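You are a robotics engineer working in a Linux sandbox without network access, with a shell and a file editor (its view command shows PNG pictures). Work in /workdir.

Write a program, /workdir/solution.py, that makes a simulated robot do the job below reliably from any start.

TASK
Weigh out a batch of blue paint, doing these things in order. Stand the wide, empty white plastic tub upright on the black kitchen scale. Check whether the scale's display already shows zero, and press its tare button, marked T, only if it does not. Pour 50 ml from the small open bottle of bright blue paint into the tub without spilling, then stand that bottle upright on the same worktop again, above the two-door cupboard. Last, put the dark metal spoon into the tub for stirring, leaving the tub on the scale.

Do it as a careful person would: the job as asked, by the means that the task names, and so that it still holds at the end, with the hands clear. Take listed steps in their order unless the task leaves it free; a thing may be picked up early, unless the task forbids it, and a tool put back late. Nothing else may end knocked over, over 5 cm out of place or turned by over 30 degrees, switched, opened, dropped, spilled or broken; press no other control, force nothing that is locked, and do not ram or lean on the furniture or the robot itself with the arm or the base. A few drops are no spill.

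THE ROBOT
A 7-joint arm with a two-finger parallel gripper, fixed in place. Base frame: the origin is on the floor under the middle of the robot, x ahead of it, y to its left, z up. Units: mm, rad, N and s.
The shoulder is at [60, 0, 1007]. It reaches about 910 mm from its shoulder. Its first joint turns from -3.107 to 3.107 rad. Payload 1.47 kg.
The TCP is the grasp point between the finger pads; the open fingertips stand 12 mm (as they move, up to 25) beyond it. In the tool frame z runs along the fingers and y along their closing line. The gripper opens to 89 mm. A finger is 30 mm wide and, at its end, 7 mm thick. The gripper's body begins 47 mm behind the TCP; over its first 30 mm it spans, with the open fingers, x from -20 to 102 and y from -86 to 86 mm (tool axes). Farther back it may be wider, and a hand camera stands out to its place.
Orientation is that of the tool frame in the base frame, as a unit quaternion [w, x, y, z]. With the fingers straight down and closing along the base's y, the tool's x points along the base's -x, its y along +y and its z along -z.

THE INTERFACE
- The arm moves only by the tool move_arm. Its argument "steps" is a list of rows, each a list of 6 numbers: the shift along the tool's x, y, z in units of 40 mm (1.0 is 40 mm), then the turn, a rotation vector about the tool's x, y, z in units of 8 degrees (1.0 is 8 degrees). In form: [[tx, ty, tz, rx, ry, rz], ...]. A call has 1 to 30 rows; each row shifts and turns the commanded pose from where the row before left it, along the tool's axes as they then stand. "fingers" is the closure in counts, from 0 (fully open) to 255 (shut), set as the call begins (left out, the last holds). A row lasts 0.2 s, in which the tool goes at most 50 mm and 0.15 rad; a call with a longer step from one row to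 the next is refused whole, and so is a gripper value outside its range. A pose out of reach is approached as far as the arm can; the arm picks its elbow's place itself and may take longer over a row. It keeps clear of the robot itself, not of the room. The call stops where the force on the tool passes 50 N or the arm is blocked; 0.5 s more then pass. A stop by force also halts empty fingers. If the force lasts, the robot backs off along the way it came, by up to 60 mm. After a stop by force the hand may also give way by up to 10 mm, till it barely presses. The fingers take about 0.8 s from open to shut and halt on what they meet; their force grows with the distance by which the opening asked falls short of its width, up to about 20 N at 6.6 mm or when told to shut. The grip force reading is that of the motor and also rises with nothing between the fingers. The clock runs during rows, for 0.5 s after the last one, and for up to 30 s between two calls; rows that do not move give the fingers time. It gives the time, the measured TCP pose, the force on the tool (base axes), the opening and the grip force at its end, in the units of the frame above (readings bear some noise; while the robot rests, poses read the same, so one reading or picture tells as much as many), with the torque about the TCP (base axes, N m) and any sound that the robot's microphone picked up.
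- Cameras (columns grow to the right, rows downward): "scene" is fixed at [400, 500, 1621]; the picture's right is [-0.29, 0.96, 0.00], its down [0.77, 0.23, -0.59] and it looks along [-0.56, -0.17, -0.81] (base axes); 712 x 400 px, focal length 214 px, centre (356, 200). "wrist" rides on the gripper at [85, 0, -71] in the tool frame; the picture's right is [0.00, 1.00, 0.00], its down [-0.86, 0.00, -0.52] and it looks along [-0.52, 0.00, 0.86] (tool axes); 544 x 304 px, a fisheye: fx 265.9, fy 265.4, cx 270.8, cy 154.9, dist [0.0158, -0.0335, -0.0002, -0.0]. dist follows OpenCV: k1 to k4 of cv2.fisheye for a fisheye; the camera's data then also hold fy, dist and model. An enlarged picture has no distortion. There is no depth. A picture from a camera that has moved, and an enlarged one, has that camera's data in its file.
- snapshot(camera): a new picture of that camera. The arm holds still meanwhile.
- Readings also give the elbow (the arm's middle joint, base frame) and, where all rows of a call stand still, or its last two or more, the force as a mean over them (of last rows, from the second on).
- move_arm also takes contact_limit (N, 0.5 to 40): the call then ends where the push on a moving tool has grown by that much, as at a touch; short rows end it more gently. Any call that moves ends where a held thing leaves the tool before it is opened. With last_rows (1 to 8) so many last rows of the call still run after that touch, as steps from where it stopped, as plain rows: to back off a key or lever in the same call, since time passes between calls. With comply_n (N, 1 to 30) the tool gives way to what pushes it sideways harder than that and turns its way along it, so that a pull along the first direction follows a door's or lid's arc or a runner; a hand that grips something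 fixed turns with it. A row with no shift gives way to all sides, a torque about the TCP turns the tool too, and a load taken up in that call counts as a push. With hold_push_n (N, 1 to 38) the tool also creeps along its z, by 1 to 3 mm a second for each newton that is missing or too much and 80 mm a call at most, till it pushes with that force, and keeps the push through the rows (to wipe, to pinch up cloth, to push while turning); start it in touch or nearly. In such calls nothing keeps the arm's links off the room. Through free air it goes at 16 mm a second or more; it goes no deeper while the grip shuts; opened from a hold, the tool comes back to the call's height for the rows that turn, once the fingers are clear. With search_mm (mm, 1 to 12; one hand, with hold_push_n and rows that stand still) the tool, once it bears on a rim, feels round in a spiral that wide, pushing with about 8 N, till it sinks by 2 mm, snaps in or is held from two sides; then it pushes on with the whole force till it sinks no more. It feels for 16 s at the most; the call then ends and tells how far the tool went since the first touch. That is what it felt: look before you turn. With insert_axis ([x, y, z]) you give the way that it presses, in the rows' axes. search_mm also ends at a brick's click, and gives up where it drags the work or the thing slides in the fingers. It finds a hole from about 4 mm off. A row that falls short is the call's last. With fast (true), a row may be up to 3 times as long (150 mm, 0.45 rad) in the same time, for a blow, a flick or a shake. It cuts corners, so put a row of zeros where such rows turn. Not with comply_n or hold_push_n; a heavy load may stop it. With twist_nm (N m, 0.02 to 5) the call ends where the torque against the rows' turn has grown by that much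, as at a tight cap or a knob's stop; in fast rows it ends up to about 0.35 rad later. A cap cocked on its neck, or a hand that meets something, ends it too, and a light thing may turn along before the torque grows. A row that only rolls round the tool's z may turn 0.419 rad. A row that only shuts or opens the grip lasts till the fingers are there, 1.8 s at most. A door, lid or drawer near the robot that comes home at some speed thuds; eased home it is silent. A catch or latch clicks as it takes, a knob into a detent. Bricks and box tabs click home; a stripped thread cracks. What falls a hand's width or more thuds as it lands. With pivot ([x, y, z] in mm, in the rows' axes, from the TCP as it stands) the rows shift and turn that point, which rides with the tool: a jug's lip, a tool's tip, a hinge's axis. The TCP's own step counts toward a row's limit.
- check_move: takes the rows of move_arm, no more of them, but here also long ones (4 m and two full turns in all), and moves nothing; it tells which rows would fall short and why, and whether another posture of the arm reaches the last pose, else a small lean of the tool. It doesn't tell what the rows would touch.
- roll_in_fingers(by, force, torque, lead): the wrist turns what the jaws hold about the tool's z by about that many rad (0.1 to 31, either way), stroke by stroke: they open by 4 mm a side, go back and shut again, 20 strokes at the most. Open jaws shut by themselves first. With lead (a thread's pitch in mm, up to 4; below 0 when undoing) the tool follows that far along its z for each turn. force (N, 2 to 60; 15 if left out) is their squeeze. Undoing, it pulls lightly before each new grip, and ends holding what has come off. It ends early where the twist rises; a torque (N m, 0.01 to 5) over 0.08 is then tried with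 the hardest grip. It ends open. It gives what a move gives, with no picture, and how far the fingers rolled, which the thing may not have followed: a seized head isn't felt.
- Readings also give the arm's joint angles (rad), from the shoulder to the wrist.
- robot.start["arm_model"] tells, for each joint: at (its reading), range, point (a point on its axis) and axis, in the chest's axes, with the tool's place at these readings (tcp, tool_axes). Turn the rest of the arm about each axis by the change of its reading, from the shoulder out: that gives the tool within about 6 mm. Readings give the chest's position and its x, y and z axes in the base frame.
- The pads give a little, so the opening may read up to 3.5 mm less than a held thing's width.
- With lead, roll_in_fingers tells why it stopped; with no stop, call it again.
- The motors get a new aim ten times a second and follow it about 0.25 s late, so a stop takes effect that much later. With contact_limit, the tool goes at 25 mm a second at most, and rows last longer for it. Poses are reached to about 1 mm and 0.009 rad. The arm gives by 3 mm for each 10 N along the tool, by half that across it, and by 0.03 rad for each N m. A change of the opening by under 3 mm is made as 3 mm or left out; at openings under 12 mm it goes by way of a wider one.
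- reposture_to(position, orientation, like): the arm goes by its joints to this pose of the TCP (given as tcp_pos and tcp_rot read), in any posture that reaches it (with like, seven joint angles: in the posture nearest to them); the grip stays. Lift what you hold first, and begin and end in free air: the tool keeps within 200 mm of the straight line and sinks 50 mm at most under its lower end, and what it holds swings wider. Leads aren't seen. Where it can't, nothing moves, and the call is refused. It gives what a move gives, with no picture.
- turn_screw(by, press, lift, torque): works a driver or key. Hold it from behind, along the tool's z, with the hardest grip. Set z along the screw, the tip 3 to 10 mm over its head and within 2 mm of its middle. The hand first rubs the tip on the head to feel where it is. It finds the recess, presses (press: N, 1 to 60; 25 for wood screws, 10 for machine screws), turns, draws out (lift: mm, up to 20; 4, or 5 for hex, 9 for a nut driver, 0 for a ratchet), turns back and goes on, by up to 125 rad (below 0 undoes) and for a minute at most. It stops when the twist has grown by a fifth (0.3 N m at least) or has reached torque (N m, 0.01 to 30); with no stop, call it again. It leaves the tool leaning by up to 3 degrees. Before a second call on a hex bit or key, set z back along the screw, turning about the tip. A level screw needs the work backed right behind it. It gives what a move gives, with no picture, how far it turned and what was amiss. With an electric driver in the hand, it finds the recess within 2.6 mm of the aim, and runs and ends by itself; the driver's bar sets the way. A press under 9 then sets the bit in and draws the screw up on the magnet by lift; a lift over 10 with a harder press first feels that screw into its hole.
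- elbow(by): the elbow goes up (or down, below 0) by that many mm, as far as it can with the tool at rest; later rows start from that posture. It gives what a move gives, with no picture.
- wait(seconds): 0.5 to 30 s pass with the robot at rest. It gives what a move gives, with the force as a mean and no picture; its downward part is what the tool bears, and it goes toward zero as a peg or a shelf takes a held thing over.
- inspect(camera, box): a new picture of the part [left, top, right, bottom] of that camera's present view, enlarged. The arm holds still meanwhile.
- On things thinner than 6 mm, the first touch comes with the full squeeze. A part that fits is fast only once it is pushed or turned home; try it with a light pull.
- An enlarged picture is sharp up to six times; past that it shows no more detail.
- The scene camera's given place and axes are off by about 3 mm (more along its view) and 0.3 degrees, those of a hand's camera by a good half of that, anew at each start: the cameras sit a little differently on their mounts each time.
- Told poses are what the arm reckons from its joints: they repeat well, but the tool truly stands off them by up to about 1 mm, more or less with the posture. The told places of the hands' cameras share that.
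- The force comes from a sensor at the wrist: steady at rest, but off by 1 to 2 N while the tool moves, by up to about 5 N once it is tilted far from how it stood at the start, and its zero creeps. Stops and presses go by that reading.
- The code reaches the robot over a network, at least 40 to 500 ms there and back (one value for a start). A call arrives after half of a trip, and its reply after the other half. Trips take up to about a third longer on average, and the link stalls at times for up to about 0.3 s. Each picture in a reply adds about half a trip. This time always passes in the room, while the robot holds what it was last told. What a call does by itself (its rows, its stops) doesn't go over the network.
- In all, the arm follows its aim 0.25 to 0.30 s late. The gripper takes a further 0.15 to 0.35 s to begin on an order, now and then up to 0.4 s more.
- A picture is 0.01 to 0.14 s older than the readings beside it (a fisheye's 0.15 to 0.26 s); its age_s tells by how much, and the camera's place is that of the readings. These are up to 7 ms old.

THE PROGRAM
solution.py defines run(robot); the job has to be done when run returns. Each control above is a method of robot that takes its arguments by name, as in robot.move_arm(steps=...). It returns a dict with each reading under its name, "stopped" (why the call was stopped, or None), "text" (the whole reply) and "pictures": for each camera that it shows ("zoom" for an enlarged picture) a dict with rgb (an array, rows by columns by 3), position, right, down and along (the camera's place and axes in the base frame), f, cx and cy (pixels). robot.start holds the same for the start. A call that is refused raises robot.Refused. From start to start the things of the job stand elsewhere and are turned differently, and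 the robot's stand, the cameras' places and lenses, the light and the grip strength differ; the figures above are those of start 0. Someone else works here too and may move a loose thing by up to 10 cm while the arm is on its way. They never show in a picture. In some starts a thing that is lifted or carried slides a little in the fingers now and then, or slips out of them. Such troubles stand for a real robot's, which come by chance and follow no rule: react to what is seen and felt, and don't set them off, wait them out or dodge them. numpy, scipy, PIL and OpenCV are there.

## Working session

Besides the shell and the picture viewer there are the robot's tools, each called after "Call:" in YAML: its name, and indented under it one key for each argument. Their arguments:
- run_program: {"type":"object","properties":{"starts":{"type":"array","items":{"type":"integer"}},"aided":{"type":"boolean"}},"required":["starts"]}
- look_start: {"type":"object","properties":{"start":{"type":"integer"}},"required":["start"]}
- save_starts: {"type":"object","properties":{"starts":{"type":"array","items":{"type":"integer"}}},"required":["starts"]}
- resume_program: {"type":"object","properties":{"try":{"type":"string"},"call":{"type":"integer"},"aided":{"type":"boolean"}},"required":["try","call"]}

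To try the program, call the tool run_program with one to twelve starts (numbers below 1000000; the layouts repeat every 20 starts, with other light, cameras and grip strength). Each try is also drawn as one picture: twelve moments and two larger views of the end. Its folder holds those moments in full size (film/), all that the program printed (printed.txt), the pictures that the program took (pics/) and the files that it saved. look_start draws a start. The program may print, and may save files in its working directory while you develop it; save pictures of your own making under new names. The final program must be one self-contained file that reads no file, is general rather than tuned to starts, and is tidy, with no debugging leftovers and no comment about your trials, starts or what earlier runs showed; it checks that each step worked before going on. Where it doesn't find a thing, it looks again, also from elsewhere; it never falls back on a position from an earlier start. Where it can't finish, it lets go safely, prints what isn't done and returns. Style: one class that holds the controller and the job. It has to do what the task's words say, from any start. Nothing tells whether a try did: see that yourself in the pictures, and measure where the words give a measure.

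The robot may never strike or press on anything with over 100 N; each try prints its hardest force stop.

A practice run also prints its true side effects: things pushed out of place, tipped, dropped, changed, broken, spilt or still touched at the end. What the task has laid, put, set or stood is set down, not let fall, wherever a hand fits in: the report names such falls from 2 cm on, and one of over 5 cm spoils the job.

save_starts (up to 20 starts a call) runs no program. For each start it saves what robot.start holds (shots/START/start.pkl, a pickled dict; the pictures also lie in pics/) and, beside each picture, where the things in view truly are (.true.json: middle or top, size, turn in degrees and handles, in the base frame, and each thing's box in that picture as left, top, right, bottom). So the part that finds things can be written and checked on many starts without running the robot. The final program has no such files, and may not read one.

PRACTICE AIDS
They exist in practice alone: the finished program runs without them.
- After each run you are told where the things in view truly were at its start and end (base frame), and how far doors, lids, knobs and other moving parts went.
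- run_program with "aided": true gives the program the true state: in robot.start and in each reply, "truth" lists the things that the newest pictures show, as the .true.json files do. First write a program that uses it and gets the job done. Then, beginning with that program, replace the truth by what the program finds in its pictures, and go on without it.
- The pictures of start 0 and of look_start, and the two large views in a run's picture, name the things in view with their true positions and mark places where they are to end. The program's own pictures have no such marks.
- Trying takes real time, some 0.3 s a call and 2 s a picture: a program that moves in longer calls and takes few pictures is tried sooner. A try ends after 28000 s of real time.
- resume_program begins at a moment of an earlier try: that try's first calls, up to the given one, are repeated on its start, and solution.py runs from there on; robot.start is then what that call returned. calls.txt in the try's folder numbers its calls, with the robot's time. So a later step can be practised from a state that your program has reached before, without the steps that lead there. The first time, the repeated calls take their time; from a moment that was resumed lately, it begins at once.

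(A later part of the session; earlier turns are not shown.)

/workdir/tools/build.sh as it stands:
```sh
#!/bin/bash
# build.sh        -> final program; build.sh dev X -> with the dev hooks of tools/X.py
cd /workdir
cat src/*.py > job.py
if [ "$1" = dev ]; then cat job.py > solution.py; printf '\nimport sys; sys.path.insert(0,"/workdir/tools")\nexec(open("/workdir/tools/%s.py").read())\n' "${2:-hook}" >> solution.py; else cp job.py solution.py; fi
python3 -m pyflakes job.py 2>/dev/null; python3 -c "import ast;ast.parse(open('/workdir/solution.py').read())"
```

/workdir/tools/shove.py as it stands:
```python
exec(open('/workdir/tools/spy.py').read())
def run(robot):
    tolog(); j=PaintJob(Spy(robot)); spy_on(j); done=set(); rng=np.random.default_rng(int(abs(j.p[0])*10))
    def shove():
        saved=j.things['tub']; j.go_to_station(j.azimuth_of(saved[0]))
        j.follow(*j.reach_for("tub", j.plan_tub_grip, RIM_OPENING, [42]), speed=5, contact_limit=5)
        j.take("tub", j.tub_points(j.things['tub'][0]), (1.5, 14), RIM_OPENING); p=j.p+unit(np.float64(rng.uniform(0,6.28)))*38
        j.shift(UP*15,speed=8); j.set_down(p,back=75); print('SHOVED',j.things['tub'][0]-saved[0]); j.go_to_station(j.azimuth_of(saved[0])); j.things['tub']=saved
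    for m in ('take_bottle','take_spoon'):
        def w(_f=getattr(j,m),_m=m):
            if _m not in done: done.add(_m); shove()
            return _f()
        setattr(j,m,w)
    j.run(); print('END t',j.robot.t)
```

Call:
run_program:
  starts: [24,29,32,38]
  aided: true

```text
start 24: the program ran to its end; ended at 697 s after 474 calls; force stops 0; side effects: none; picture: runs/028_start24/film.png
truly, at the start (base frame, mm): rinse tub middle [513.0, 181.0, 930.0], turned 116.0 degrees; kitchen scale pan top [405.0, 356.0, 888.0], turned -45.0 degrees; kitchen scale tare button middle [370.0, 244.0, 889.0], slid to -0.0 (shut 0.0, open 2.0); cyan paint bottle middle [689.0, 66.0, 930.0], turned 34.0 degrees; paint cupboard worktop top [445.0, 344.0, 870.0], turned -45.0 degrees; old spoon middle [548.0, -70.0, 873.0], turned -68.0 degrees; kitchen scale middle [392.0, 344.0, 879.0], turned -45.0 degrees; white nozzle cap middle [689.0, 259.0, 1053.0], turned -45.0 degrees
truly, at the end (base frame, mm): rinse tub middle [403.0, 355.0, 948.0], turned 118.0 degrees; kitchen scale pan top [405.0, 356.0, 888.0], turned -45.0 degrees; kitchen scale tare button middle [370.0, 244.0, 889.0], slid to -0.0 (shut 0.0, open 2.0); cyan paint bottle middle [690.0, 66.0, 930.0], turned 38.0 degrees; paint cupboard worktop top [445.0, 344.0, 870.0], turned -45.0 degrees; old spoon middle [419.0, 339.0, 952.0], turned -45.0 degrees; kitchen scale middle [392.0, 344.0, 879.0], turned -45.0 degrees; white nozzle tip middle [689.0, 259.0, 1077.0], turned -45.0 degrees; white nozzle cap middle [689.0, 259.0, 1053.0], turned -45.0 degrees
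truly, parts that move: kitchen scale tare button slides from 0 (shut) to 2 (open) mm: -0 at the start, -0 to 1.7 on the way, -0 at the end; right paint cupboard door turns from 0 (shut) to 108 (open) degrees: 0 at the start, 0 to 0 on the way, 0 at the end

start 29: the program ran to its end; ended at 856 s after 488 calls; force stops 0; side effects: none; picture: runs/028_start29/film.png
truly, at the start (base frame, mm): rinse tub middle [257.0, 369.0, 930.0], turned -123.0 degrees; kitchen scale pan top [217.0, 571.0, 888.0], turned -45.0 degrees; kitchen scale tare button middle [183.0, 458.0, 889.0], slid to -0.0 (shut 0.0, open 2.0); cyan paint bottle middle [363.0, 504.0, 930.0], turned -54.0 degrees; paint cupboard worktop top [445.0, 486.0, 870.0], turned -45.0 degrees; old spoon middle [495.0, 246.0, 873.0], turned -117.0 degrees
truly, at the end (base frame, mm): rinse tub middle [218.0, 570.0, 948.0], turned -105.0 degrees; kitchen scale pan top [217.0, 571.0, 888.0], turned -45.0 degrees; kitchen scale tare button middle [183.0, 458.0, 889.0], slid to -0.0 (shut 0.0, open 2.0); cyan paint bottle middle [365.0, 506.0, 930.0], turned -59.0 degrees; paint cupboard worktop top [445.0, 486.0, 870.0], turned -45.0 degrees; old spoon middle [237.0, 568.0, 951.0], turned -1.0 degrees; kitchen scale middle [204.0, 558.0, 879.0], turned -45.0 degrees
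truly, parts that move: kitchen scale tare button slides from 0 (shut) to 2 (open) mm: -0 at the start, -0 to 1.5 on the way, -0 at the end; left paint cupboard door turns from 0 (shut) to 108 (open) degrees: 0 at the start, 0 to 0 on the way, 0 at the end

start 32: the program ran to its end; ended at 765 s after 542 calls; force stops 0; side effects: none; picture: runs/028_start32/film.png
truly, at the start (base frame, mm): rinse tub middle [412.0, -203.0, 930.0], turned -122.0 degrees; kitchen scale pan top [538.0, 17.0, 888.0], turned -90.0 degrees; kitchen scale tare button middle [434.0, -38.0, 889.0], slid to -0.0 (shut 0.0, open 2.0); cyan paint bottle middle [665.0, -178.0, 930.0], turned 17.0 degrees; paint cupboard worktop top [558.0, -21.0, 870.0], turned -90.0 degrees; old spoon middle [397.0, -409.0, 872.0], turned -118.0 degrees
truly, at the end (base frame, mm): rinse tub middle [538.0, 15.0, 948.0], turned -131.0 degrees; kitchen scale pan top [538.0, 17.0, 888.0], turned -90.0 degrees; kitchen scale tare button middle [434.0, -38.0, 889.0], slid to -0.0 (shut 0.0, open 2.0); cyan paint bottle middle [667.0, -180.0, 930.0], turned 21.0 degrees; paint cupboard worktop top [558.0, -21.0, 870.0], turned -90.0 degrees; old spoon middle [550.0, 26.0, 949.0], turned 57.0 degrees; white nozzle tip middle [670.0, -253.0, 1077.0], turned -90.0 degrees; kitchen scale middle [520.0, 17.0, 879.0], turned -90.0 degrees; white nozzle cap middle [670.0, -253.0, 1053.0], turned -90.0 degrees; white squeeze bottle middle [670.0, -253.0, 955.0], turned -90.0 degrees
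truly, parts that move: kitchen scale tare button slides from 0 (shut) to 2 (open) mm: -0 at the start, -0 to 1.7 on the way, -0 at the end

start 38: the program ran to its end; ended at 739 s after 500 calls; force stops 0; side effects: none; picture: runs/028_start38/film.png
truly, at the start (base frame, mm): rinse tub middle [443.0, 267.0, 930.0], turned 53.0 degrees; kitchen scale pan top [363.0, 469.0, 888.0], turned -45.0 degrees; kitchen scale tare button middle [328.0, 356.0, 889.0], slid to -0.0 (shut 0.0, open 2.0); cyan paint bottle middle [523.0, 417.0, 930.0], turned -103.0 degrees; paint cupboard worktop top [410.0, 450.0, 870.0], turned -45.0 degrees; old spoon middle [526.0, 47.0, 873.0], turned -175.0 degrees
truly, at the end (base frame, mm): rinse tub middle [363.0, 466.0, 948.0], turned 52.0 degrees; kitchen scale pan top [363.0, 469.0, 888.0], turned -45.0 degrees; kitchen scale tare button middle [328.0, 356.0, 889.0], slid to -0.0 (shut 0.0, open 2.0); cyan paint bottle middle [523.0, 418.0, 930.0], turned -104.0 degrees; paint cupboard worktop top [410.0, 450.0, 870.0], turned -45.0 degrees; old spoon middle [348.0, 481.0, 951.0], turned 134.0 degrees; kitchen scale middle [351.0, 456.0, 879.0], turned -45.0 degrees
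truly, parts that move: kitchen scale tare button slides from 0 (shut) to 2 (open) mm: -0 at the start, -0 to 1.6 on the way, -0 at the end; right paint cupboard door turns from 0 (shut) to 108 (open) degrees: 0 at the start, 0 to 0 on the way, 0 at the end
```

```bash
cd /workdir && tools/build.sh; for r in runs/028_*; do echo "## $r"; grep -E "SHOVED|TROUBLE|Done|Not done|-> weigh|press_tare|-> interrupt|False|END|not seen" $r/log.txt | cut -c1-130 | tr '\n' ';' | sed 's/== //g'; echo; done
```

```text
## runs/028_start24
-> weigh 35;press_tare  call 66 t 98.8 16:52:17;-> weigh 0;-> weigh 0;SHOVED [ 10.  -36.9   0. ];TROUBLE RuntimeError('the tub is no longer seen where it was') ['pour_batch', 'w', 'bring_bottle_to_tub', 'check_tub'];-> weigh 0;-> interrupt_pour 47;-> interrupt_pour 56;-> weigh 56;SHOVED [-32.67  16.67   0.  ];TROUBLE RuntimeError('the tub is no longer seen where it was') ['add_spoon', 'w', 'stand_spoon_in_tub', 'check_tub'];-> weigh 86;Done: the tub holds 56 g of paint (51 ml) and the spoon.;END t 697.0;
## runs/028_start29
-> weigh 35;press_tare  call 62 t 113.4 16:52:35;-> weigh 0;-> weigh 0;SHOVED [-30.1 -23.7   0. ];TROUBLE RuntimeError('the tub is no longer seen where it was') ['pour_batch', 'w', 'bring_bottle_to_tub', 'check_tub'];-> weigh 0;-> interrupt_pour 48;-> interrupt_pour 52;-> interrupt_pour 53;-> interrupt_pour 54;-> weigh 54;SHOVED [-34.3 -10.6   0. ];TROUBLE RuntimeError('the tub is no longer seen where it was') ['add_spoon', 'w', 'stand_spoon_in_tub', 'check_tub'];-> weigh 84;Done: the tub holds 54 g of paint (49 ml) and the spoon.;END t 856.3;
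## runs/028_start32
-> weigh 35;press_tare  call 74 t 116.2 16:52:57;-> weigh 0;-> weigh 0;SHOVED [-35.1 -16.1   0. ];TROUBLE RuntimeError('the tub is no longer seen where it was') ['pour_batch', 'w', 'bring_bottle_to_tub', 'check_tub'];-> weigh 0;-> interrupt_pour 47;-> interrupt_pour 55;-> weigh 55;SHOVED [-37.4   0.9   0. ];TROUBLE RuntimeError('the tub is no longer seen where it was') ['add_spoon', 'w', 'stand_spoon_in_tub', 'check_tub'];TROUBLE RuntimeError('there is no clear way for the arm') ['add_spoon', 'spoon_is_in_tub', 'w', 'weigh', 'face_display', 'go_to_be;-> weigh 85;Done: the tub holds 55 g of paint (50 ml) and the spoon.;END t 765.4;
## runs/028_start38
-> weigh 35;press_tare  call 102 t 137.1 16:53:53;-> weigh 0;-> weigh 0;SHOVED [-15.1   32.31   0.05];TROUBLE RuntimeError('the tub is no longer seen where it was') ['pour_batch', 'w', 'bring_bottle_to_tub', 'check_tub'];-> weigh 0;-> interrupt_pour 47;-> interrupt_pour 55;-> weigh 55;SHOVED [ 17.6 -31.9   0. ];TROUBLE RuntimeError('the tub is no longer seen where it was') ['add_spoon', 'w', 'stand_spoon_in_tub', 'check_tub'];-> weigh 86;Done: the tub holds 55 g of paint (50 ml) and the spoon.;END t 739.0;
```

```bash
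cd /workdir && tools/build.sh && tail -5 solution.py && wc solution.py && ls
```

```text
            print(f"Done: the tub holds {self.paint} g of paint ({self.paint / PAINT_G_PER_ML:.0f} ml) and the spoon.")


def run(robot):
    PaintJob(robot).run()
 1505  9867 83300 solution.py
job.py
job_020.py
job_021.py
job_024.py
job_026.py
pics
py
runs
shots
solution.py
src
st224.pkl
start0
tools
view
```

```bash
cd /workdir && sed -n 1,420p solution.py
```

```text
"""Weigh out a batch of blue paint.

The tub goes onto the scale, the scale is tared if need be, 50 ml are poured by
its display, the bottle goes back onto the worktop and the spoon into the tub.
Lengths are in mm, angles in rad and poses in the robot's base frame.
"""
import itertools

import cv2
import numpy as np
from scipy import ndimage, optimize
from scipy.spatial.transform import Rotation

UP = np.array([0.0, 0.0, 1.0])
DEG = np.pi / 180

# The batch: the paint is a tenth denser than water. No paint runs below the first tilt.
BATCH_ML, PAINT_G_PER_ML = 50.0, 1.1
BATCH_G = BATCH_ML * PAINT_G_PER_ML
FIRST_TILT, LAST_TILT = 52 * DEG, 92 * DEG
STREAM_G, SPOON_G = 8.0, 30.0

# The things. Places on the scale count from the middle of its pan, to the right
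# and away from its reader; places on the spoon from its middle toward the handle.
WORKTOP_Z = 870.0
TUB_HEIGHT, TUB_RIM, TUB_FOOT = 120.0, 62.0, 48.0
BOTTLE_HEIGHT, BOTTLE_BODY, BOTTLE_NECK, BOTTLE_SHOULDER = 120.0, 24.5, 20.0, 88.0
BOTTLE_WALL, BOTTLE_MOUTH = 1.2, 19.0
SCALE_HEIGHT, SCALE_MIDDLE, SCALE_HALF = 18.0, (0.0, -18.0), (85.0, 110.0)
DISPLAY_MIDDLE, DISPLAY_HALF = (0.0, -104.0), (30.25, 12.0)
BUTTON_MIDDLE, BUTTON_HEIGHT = (55.0, -104.0), 3.0
SPOON_HALF, SPOON_BOWL_MIDDLE, SPOON_BOWL_HALF = 77.5, -47.0, (31.0, 19.5)
SPOON_TIP = (-SPOON_HALF, 0.0, 9.0)
LOW_CLUTTER, TALL_CLUTTER = 45.0, 220.0

# The display's figures, their pitch, and where the middle of a lone one lies on the display.
FIGURES = (
    "   .:::.       .::       ..::.      .:::.         :::   .:::::::.     .::.    .......:.    .:::.      .:::.   ",
    "  :#####:     :###:     :#####+    :#####+       :###.  :#######+   .+####+  .#########.  :#####+.   :#####:  ",
    " .##+++##.  .+####:    :###++##+  :##++###+     .####.  :##+:+++:   +##++##+  ++++++###. :##+:+##+  :##++###. ",
    " :##.  ##+  :#+:##:    +##.  +##. +#+   +##     +#+##.  +#+        :##:  +++        +#+  +##.  +##. +#+. .##+ ",
    " +#+   +##  :: .##:    :::   :##. .:.   +##.   :#+:##.  +#+        +#+             :##.  +##   :##..##:   +##.",
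    " ##+   :##.    .##:          +##       .+#+   .##.:##.  +#+:+++.   +#+ .:.        .##:   :##.  +#+ .##:   :##.",
    ".##+   :##.    .##:         :##:     ++##+.   +#: :##.  +#######:  ##++####.      +#+.    :##+##+.  ##+   +##.",
    ".##:   :##.    .##:        +##+      +###:   :#+  :##.  +##+:+###  ###+:+###     .##:     :#####+.  +##+:+###.",
    ".##+   :##.    .##:      .+##+       ::+##+ .+#.  :##.  ...   +##. ###.  +##.    +#+.    :##:..+##  .+####+##.",
    " ##+   :##.    .##:     .+##:           :##.:##:::+##+:       .##: ##+   .##:   .##:     ##+   .##:   :::.:##.",
    " +#+   +#+     .##:    .+##:     .:+.   .##::########## ...   :##: +#+   .##:   :##.    .##+   .##:       +## ",
    " :##. .##+     .##:    :##:      .###   +##..:::::+##::.##+   +##. :##.  +##.   +##.     ##+   :##: +#+  .##+ ",
    "  ###+###.  :+++###++: #########. +###++##+       :##.  +###++##:   +##++##+    +#+      :##+::##+. :###+###. ",
    "  .#####:   +########: #########:  +#####+.       :##.   +#####:    .+####+.   .##+       +#####+.   +####+.  ",
    "    .:.      ......... .........    ..::.          ..     ..:..       .::.      ...         .::.      .::.    ",
)
FIGURE_PITCH, FIGURE_MIDDLE = 12.2, (-9.8, 2.2)

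# The score from which a find is trusted, and by how much it has to pass that for a search to end early.
SURE = {"tub": 0.47, "scale": 0.54, "bottle": 0.25, "spoon": 0.55}
PLAIN = 0.15

# The robot. The arm is kept inside these joint angles, where it moves predictably.
FULL_OPENING = 89.0
JOINTS_LOW = np.array([-2.8, -1.5, -1.9, 0.62, -2.6, -1.1, -2.8])
JOINTS_HIGH = np.array([2.8, 1.5, 1.9, 2.85, 2.6, 2.7, 2.8])
SURVEY_STEP, STATION_HEIGHT, STATION_REACHES = 10 * DEG, 360.0, (380.0, 330.0, 430.0)
RIM_OPENING, BOTTLE_OPENING, SPOON_OPENING, SPOON_RELEASE = 44.0, 74.0, 36.0, 24.0
LIP_SHORT, EASY_REACH, SPOON_HOVER = 14.0, 650.0, TUB_HEIGHT + 48
# Grips of the bottle: the tool's pitch, its height, and how far it stays short of the axis.
BOTTLE_GRIPS = ((35 * DEG, 67, 3), (46 * DEG, 62, 8), (57 * DEG, 84, 6), (68 * DEG, 86, 2))
MOST_TROUBLES = 8


def unit(azimuth):
    """Level unit vectors."""
    return np.stack([np.cos(azimuth), np.sin(azimuth), np.zeros_like(azimuth, float)], -1)


def bearing(vector):
    return np.arctan2(vector[..., 1], vector[..., 0])


def wrap(angle):
    return (angle + np.pi) % (2 * np.pi) - np.pi


def turn(axis, angle):
    """Rotation matrices about unit axes."""
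    vectors = np.asarray(axis) * np.asarray(angle, float)[..., None]
    matrices = Rotation.from_rotvec(vectors.reshape(-1, 3)).as_matrix()
    return matrices.reshape(vectors.shape + (3,))


def turn_vector(matrices):
    vectors = Rotation.from_matrix(matrices.reshape(-1, 3, 3)).as_rotvec()
    return vectors.reshape(matrices.shape[:-1])


def inverse(matrices):
    return np.swapaxes(matrices, -1, -2)


def apply(matrices, vectors):
    return np.einsum("...ij,...j->...i", matrices, vectors)


def tool_axes(azimuth, pitch, roll=0.0):
    """The tool pointing along an azimuth and pitched down; at no roll its camera is on top."""
    return turn(UP, azimuth) @ turn([0, 1, 0], np.pi / 2 + pitch) @ turn(UP, np.pi + roll)


def combinations(*options):
    """One array for each list of options, together holding every combination."""
    return [a.ravel() for a in np.meshgrid(*options, indexing="ij")]


def blur(image, sigma):
    return cv2.GaussianBlur(np.asarray(image, np.float32), (0, 0), sigma)


class PaintJob:
    """The robot's controller, and the job that it does."""

    def __init__(self, robot):
        self.robot = robot
        self.note(robot.start)
        model = robot.start["arm_model"]
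        axes = np.array(robot.start["chest axes"]).T
        chest = np.array(robot.start["chest position"])
        self.model_angles = np.array(model["at"])
        self.model_points = np.array(model["point"]) @ axes.T + chest
        self.model_axes = np.array(model["axis"]) @ axes.T
        self.model_axes /= np.linalg.norm(self.model_axes, axis=1, keepdims=True)
        self.model_tcp = axes @ model["tcp"] + chest
        self.model_tool = Rotation.from_matrix(axes @ np.array(model["tool_axes"]).T).as_matrix()
        self.shoulder = self.model_points[0]
        lens = robot.start["pictures"]["wrist"]
        self.lens = {key: lens[key] for key in ("f", "fy", "cx", "cy", "dist", "model") if key in lens}
        self.lens_size = lens["rgb"].shape[1::-1]
        self.lens_place = (np.array(lens["position"]) - self.p) @ self.R
        self.lens_axes = {key: np.array(lens[key]) @ self.R for key in ("right", "down", "along")}
        self.first_azimuth = self.azimuth_of(self.p)
        self.tint, self.brightness = np.ones(3, np.float32), 150.0
        self.things = {}
        self.clutter = None
        self.load = None
        self.way, self.tilt = None, 0.0
        self.aim, self.shunned = None, []
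        self.paint = 0
        self.vain_surveys = 0

    # ------------------------------------------------------------------ the arm

    def note(self, reply):
        """Keeps the readings of a reply."""
        self.p = np.array(reply["tcp_pos"], float)
        self.R = Rotation.from_quat(np.roll(reply["tcp_rot"], -1)).as_matrix()
        self.q = np.array(reply["joint angles"], float)
        self.opening = reply["opening"]
        return reply

    def azimuth_of(self, point):
        return bearing(point - self.shoulder)

    def forward(self, q):
        """For rows of joint angles: TCP, tool axes, and each joint's point and axis."""
        R = np.broadcast_to(np.eye(3), (len(q), 3, 3))
        shift = np.zeros((len(q), 3))
        points, axes = np.empty((2, len(q), 7, 3))
        for joint, (point, axis) in enumerate(zip(self.model_points, self.model_axes)):
            points[:, joint], axes[:, joint] = R @ point + shift, R @ axis
            angle = (q[:, joint] - self.model_angles[joint])[:, None, None]
            cross = np.cross(np.eye(3), axis)
            R = R @ (np.eye(3) + np.sin(angle) * cross + (1 - np.cos(angle)) * (cross @ cross))
            shift = points[:, joint] - R @ point
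        return R @ self.model_tcp + shift, R @ self.model_tool, points, axes

    def solve(self, q, p, R, rounds=3):
        """The joint angles nearest to q at the poses, and how far these are still missed."""
        lever = 300.0
        for _ in range(rounds):
            tcp, tool, points, axes = self.forward(q)
            error = np.c_[(p - tcp) / lever, turn_vector(R @ inverse(tool))]
            rates = np.concatenate([np.cross(axes, tcp[:, None] - points) / lever, axes], 2)
            pull = np.linalg.solve(inverse(rates) @ rates + 1e-3 * np.eye(6), error[..., None])
            q = q + (rates @ pull)[..., 0]
        return q, np.linalg.norm(error, axis=1) * lever

    def rehearse(self, p, R, q=None):
        """Joint angles along paths (path, pose, ...), and each path's least room in the joints."""
        q = np.array(np.broadcast_to(self.q if q is None else q, (len(p), 7)))
        low = np.minimum(JOINTS_LOW, q - 0.02)
        high = np.maximum(JOINTS_HIGH, q + 0.02)
        joints = np.zeros(p.shape[:2] + (7,))
        room = np.full(len(p), 0.4)
        for i in range(p.shape[1]):
            alive = np.flatnonzero(room > 0)
            if len(alive):
                new, missed = self.solve(q[alive], p[alive, i], R[alive, i])
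                lost = (missed > 2) | (np.abs(new - q[alive]).max(1) > 0.5)
                spare = np.minimum(new - low[alive], high[alive] - new).min(1)
                room[alive] = np.where(lost, -1, np.minimum(room[alive], spare))
                q[alive] = new
            joints[:, i] = q
        return joints, room

    def path(self, *poses, winding=0):
        """Paths of short steps through poses, each of which may be a batch of choices.

        They curve round the shoulder, and turn about the vertical by the short way,
        or by the long way in the legs where winding is set.
        """
        count = max(len(np.reshape(part, (-1,) + tail)) for pose in poses
                    for part, tail in zip(pose, ((3,), (3, 3))))
        poses = [(np.broadcast_to(p, (count, 3)), np.broadcast_to(R, (count, 3, 3))) for p, R in poses]
        winding = np.broadcast_to(winding, (count, len(poses) - 1))
        places, axes = [poses[0][0][:, None]], [poses[0][1][:, None]]
        for leg, ((p0, R0), (p1, R1)) in enumerate(zip(poses, poses[1:])):
            change = R1 @ inverse(R0)
            quaternion = Rotation.from_matrix(change).as_quat()
            yaw = wrap(2 * np.arctan2(quaternion[:, 2], quaternion[:, 3]))
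            swing = turn_vector(turn(UP, -yaw) @ change)
            yaw = yaw - winding[:, leg] * 2 * np.pi * np.sign(yaw)
            length = np.linalg.norm(p1 - p0, axis=1)
            steps = max(length.max() / 22, (np.abs(yaw) + np.linalg.norm(swing, axis=1)).max() / 0.16)
            t = np.linspace(0, 1, int(steps) + 2)[1:]
            line = p0[:, None] + (p1 - p0)[:, None] * t[:, None]
            r0, r1 = (np.linalg.norm((p - self.shoulder)[:, :2], axis=1)[:, None] for p in (p0, p1))
            a0, a1 = self.azimuth_of(p0)[:, None], self.azimuth_of(p1)[:, None]
            arc = self.shoulder + unit(a0 + wrap(a1 - a0) * t) * (r0 + (r1 - r0) * t)[..., None]
            line[..., :2] = np.where((length > 150)[:, None, None], arc[..., :2], line[..., :2])
            places.append(line)
            axes.append(turn(UP, yaw[:, None] * t) @ turn(swing[:, None], t) @ R0[:, None])
        return np.concatenate(places, 1), np.concatenate(axes, 1)

    # ------------------------------------------------------------------ keeping clear

    @staticmethod
    def fingertip(opening):
        """How far the fingertips stand beyond the TCP."""
        return 25 - 13 * (abs(opening - 10) / (FULL_OPENING - 10)) ** 2.2

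    @staticmethod
    def counts(opening):
        return int(np.clip(round(255 * (1 - opening / FULL_OPENING)), 0, 255))

    def finger_boxes(self, opening):
        """Pads, knuckles and outer links as (low corner, high corner) in the tool's axes."""
        tip, y = self.fingertip(opening), opening / 2
        one = np.array([[(-15, y, tip - 38), (15, y + 9, tip)],
                        [(-13, y - 4, -47), (13, y + 19, tip - 36)],
                        [(-8, y, -80), (8, y + 41, -40)]])
        return np.concatenate([one, one * [1, -1, 1]])

    @staticmethod
    def box_points(boxes, spacing=24):
        points = []
        for low, high in np.asarray(boxes, float):
            sides = [np.linspace(a, b, int(abs(b - a) / spacing) + 2) for a, b in zip(low, high)]
            points += list(itertools.product(*sides))
        return np.array(points)

    def hand_boxes(self, opening):
        body = [[(-21, -46, -62), (21, 46, -47)], [(-29, -55, -108), (29, 55, -85)],
                [(-38, -52, -150), (38, 52, -130)], [(-58, -18, -118), (-40, 18, -78)],
                [(68, -18, -92), (102, 18, -54)], [(40, -7, -120), (60, 7, -97)]]
        return np.concatenate([body, self.finger_boxes(opening)])

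    def hand_points(self, opening):
        return self.box_points(self.hand_boxes(opening))

    def hand_gaps(self, p, R, opening, points):
        """For poses of the tool, how far the hand stays from some points."""
        boxes, points = self.hand_boxes(opening), ((points - p[:, None]) @ R)[..., None, :]
        outside = np.maximum(boxes.min(1) - points, points - boxes.max(1)).clip(0)
        return np.linalg.norm(outside, axis=-1).min((1, 2))

    @staticmethod
    def beside_or_above(sideways, above):
        """The distance from an upright thing, given those from its outline and its top."""
        outside = np.hypot(np.maximum(sideways, 0), np.maximum(above, 0))
        return outside + np.minimum(np.maximum(sideways, above), 0)

    def distance(self, points, skip=()):
        """How far points are from the worktop and what stands on it, bar the skipped things."""
        height = points[..., 2] - WORKTOP_Z
        nearest = np.full(height.shape, 200.0) if "worktop" in skip else np.minimum(height, 200.0)
        for name, (place, yaw) in self.things.items():
            if name in skip or name == "spoon":
                continue
            x, y, z = (points[..., i] - place[i] for i in range(3))
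            if name == "scale":
                u = x * np.cos(yaw) + y * np.sin(yaw) - SCALE_MIDDLE[0]
                v = y * np.cos(yaw) - x * np.sin(yaw) - SCALE_MIDDLE[1]
                sideways, top = np.maximum(np.abs(u) - SCALE_HALF[0], np.abs(v) - SCALE_HALF[1]), 0
            elif name == "tub":
                radius = TUB_FOOT + (TUB_RIM + 1 - TUB_FOOT) * np.clip(z / TUB_HEIGHT, 0, 1)
                sideways, top = np.hypot(x, y) - radius, TUB_HEIGHT
            else:
                sideways, top = np.hypot(x, y) - BOTTLE_BODY, BOTTLE_HEIGHT
            nearest = np.minimum(nearest, self.beside_or_above(sideways, z - top))
        if self.clutter is not None and "clutter" not in skip:
            for top, gaps in self.clutter["gaps"]:
                nearest = np.minimum(nearest, self.beside_or_above(self.on_map(gaps, points), height - top))
        return nearest

    def on_map(self, layer, points):
        """The values of a layer of the worktop's map at points."""
        cell = np.rint((points[..., :2] - self.clutter["corner"]) / self.clutter["pitch"]).astype(int)
        return layer[cell[..., 1].clip(0, len(layer) - 1), cell[..., 0].clip(0, layer.shape[1] - 1)]

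    def arm_gaps(self, joints):
        """For rows of joint angles, the least distance of wrist, forearm and elbow."""
        tcp, tool, points, axes = self.forward(joints)
        elbow, wrist = points[:, 3], points[:, 5]
        balls = [(tcp - tool[..., 2] * back, 50) for back in (170, 210, 250)]
        balls += [(wrist + axes[:, 5] * side, 50) for side in (-55, 0, 55)]
        balls += [(wrist + (elbow - wrist) * t, 70) for t in np.linspace(0.25, 1, 5)]
        return np.min([self.distance(centres) - radius for centres, radius in balls], 0)

    def gaps(self, p, R, points, skip=()):
        """For each pose of a path, the least distance of points that ride with the tool."""
        return self.distance(points @ inverse(R) + p[:, None], skip).min(1)

    def moving_points(self, opening=None):
        """The hand and what it holds, in the tool's axes."""
        hand = self.hand_points(self.opening if opening is None else opening)
        return hand if self.load is None else np.concatenate([hand, self.load["points"]])

    def route(self, p, R, skip=(), like=None, margin=25.0):
        """A clear path to a pose, ending in a posture like the given one, or None.

        Ways that rise, swerve or turn the long way round are tried beside the direct one.
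        Near its ends a way need be no clearer than these are.
        """
        p0, R0, points = self.p, self.R, self.moving_points()
        inward = -unit(self.azimuth_of((p0 + p) / 2))
        for rises, swerves in (([0, 40], [0, 60]), ([0, 40, 90, 140, 200, 260], [-110, -55, 0, 60, 120, 190])):
            rise, swerve, long_way = combinations(rises, swerves, [0, 1])
            top = np.maximum(min(p0[2], p[2]) + rise, max(p0[2], p[2]))
            above0, above1 = (a + UP * np.minimum(top - a[2], rise)[:, None] for a in (p0, p))
            winding = np.outer(long_way, [0, 1, 0])
            places, axes = self.path((p0, R0), (above0, R0), (above1, R), (p, R), winding=winding)
            run = np.linalg.norm(np.diff(places[..., :2], axis=1, prepend=places[:, :1, :2]), axis=2).cumsum(1)
            bulge = np.sin(np.pi * run / np.maximum(run[:, -1:], 1)) * np.minimum(run[:, -1:] / 150, 1)
            places = places + inward * (swerve[:, None] * bulge)[..., None]
            joints, room = self.rehearse(places, axes)
            if like is not None:
                room[np.abs(joints[:, -1] - like).max(1) > 1.5] = -1
            cost = rise + 0.6 * np.abs(swerve) + 30 * long_way - 250 * room
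            if self.load is not None:
                cost += 400 * (self.on_map(self.clutter["inset"], places) < 0).mean(1)
            cost[room <= 0] = np.inf
            for i in np.flatnonzero(room > 0):
                gap = np.minimum(self.gaps(places[i], axes[i], points, skip), self.arm_gaps(joints[i]))
                funnel = np.min([gap[end] - 3 + 0.25 * (np.linalg.norm(places[i] - places[i, end], axis=1) - 50).clip(0)
                                 for end in (0, -1)], 0)
                needed = np.minimum(funnel, np.clip(min(gap[0], gap[-1]) - 3, 2, margin))
                cost[i] += 3 * (np.minimum(funnel, 1.8 * margin) - gap).max() if np.all(gap >= needed) else np.inf
            if np.isfinite(cost.min()):
                return places[cost.argmin()], axes[cost.argmin()]
        return None

    def rank(self, poses, cost, points, skip=(), start=None, least=2.0):
        """Orders choices of a sequence of poses by cost, clearance and room in the joints.

        Gives (cost, choice, joint angles at its first pose, at its last) for those that can be done.
        """
        p0, R0, q0 = start or (self.p, self.R, self.q)
        choice = np.tile(np.flatnonzero(np.isfinite(cost)), 2)
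        if not len(choice):
            return []
        long_way = np.arange(len(choice)) >= len(choice) / 2
        poses = [(p[choice], R[choice]) for p, R in poses]
        joints, room = self.rehearse(*self.path((p0, R0), poses[0], winding=long_way[:, None]), q0)
        alive = room > 0
        if not alive.any():
            return []
        choice, long_way, first = choice[alive], long_way[alive], joints[alive, -1]
        poses = [(p[alive], R[alive]) for p, R in poses]
        joints, room = self.rehearse(*self.path(poses[0], *poses), first)
        p, R = (np.stack(part, 1) for part in zip(*poses))
        gap = np.array([min(self.gaps(p[i], R[i], points, skip).min(), self.arm_gaps(joints[i, ::3]).min())
                        if room[i] > 0 else -np.inf for i in range(len(p))])
        total = cost[choice] + 10 * long_way + 8 / (room.clip(0) + 0.05) + 1500 / (gap.clip(0, 60) + 8)
        for place, axes in self.shunned:
            apart = np.linalg.norm(p[:, 0] - place, axis=1) / 80 + np.linalg.norm(turn_vector(R[:, 0] @ axes.T), axis=1)
            total += 150 * np.exp(-2 * apart ** 2)
        return [(total[i], choice[i], first[i], joints[i, -1]) for i in np.argsort(total)
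                if room[i] > 0 and gap[i] >= least]

    # ------------------------------------------------------------------ moving

    def rows(self, places, axes, speed, spin):
        """Rows of move_arm from the present pose along a path, at mm and rad a row."""
        places = np.concatenate([[self.p], np.reshape(places, (-1, 3))])
        axes = np.concatenate([[self.R], np.reshape(axes, (-1, 3, 3))])
        shifts, turns = np.diff(places, axis=0), turn_vector(inverse(axes[:-1]) @ axes[1:])
        lasts = np.maximum(np.linalg.norm(shifts, axis=1) / speed, np.linalg.norm(turns, axis=1) / spin)
        ends = np.r_[0, np.cumsum(lasts + 1e-9)]
        count = int(np.ceil(ends[-1]))
        pace = np.ones(count) if count < 4 else np.r_[0.35, 0.7, np.ones(count - 2), 0.7, 0.35]
        times = np.r_[0, np.cumsum(pace)] * ends[-1] / pace.sum()
        leg = np.clip(np.searchsorted(ends, times, "right") - 1, 0, len(lasts) - 1)
        part = np.clip((times - ends[leg]) / np.diff(ends)[leg], 0, 1)
        p, R = places[leg] + shifts[leg] * part[:, None], axes[leg] @ turn(turns[leg], part)
        return np.c_[apply(inverse(R[:-1]), np.diff(p, axis=0)) / 40,
                     turn_vector(inverse(R[:-1]) @ R[1:]) / (8 * DEG)].tolist()

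    def follow(self, places, axes, speed=32.0, spin=0.11, **options):
        """Moves along a path, and checks that its end was reached."""
        rows = self.rows(places, axes, speed, spin) + [[0.0] * 6]
        for first in range(0, len(rows), 30):
            reply = self.note(self.robot.move_arm(steps=rows[first:first + 30], **options))
            if reply["stopped"]:
                raise RuntimeError("the arm was stopped: " + str(reply["stopped"]))
        missed = np.linalg.norm(self.p - np.reshape(places, (-1, 3))[-1])
        twisted = np.linalg.norm(turn_vector(self.R.T @ np.reshape(axes, (-1, 3, 3))[-1]))
        if missed > 8 or twisted > 4 * DEG:
            raise RuntimeError("the arm fell short of its aim")

    def go(self, p, R, skip=(), margin=25.0, **options):
```

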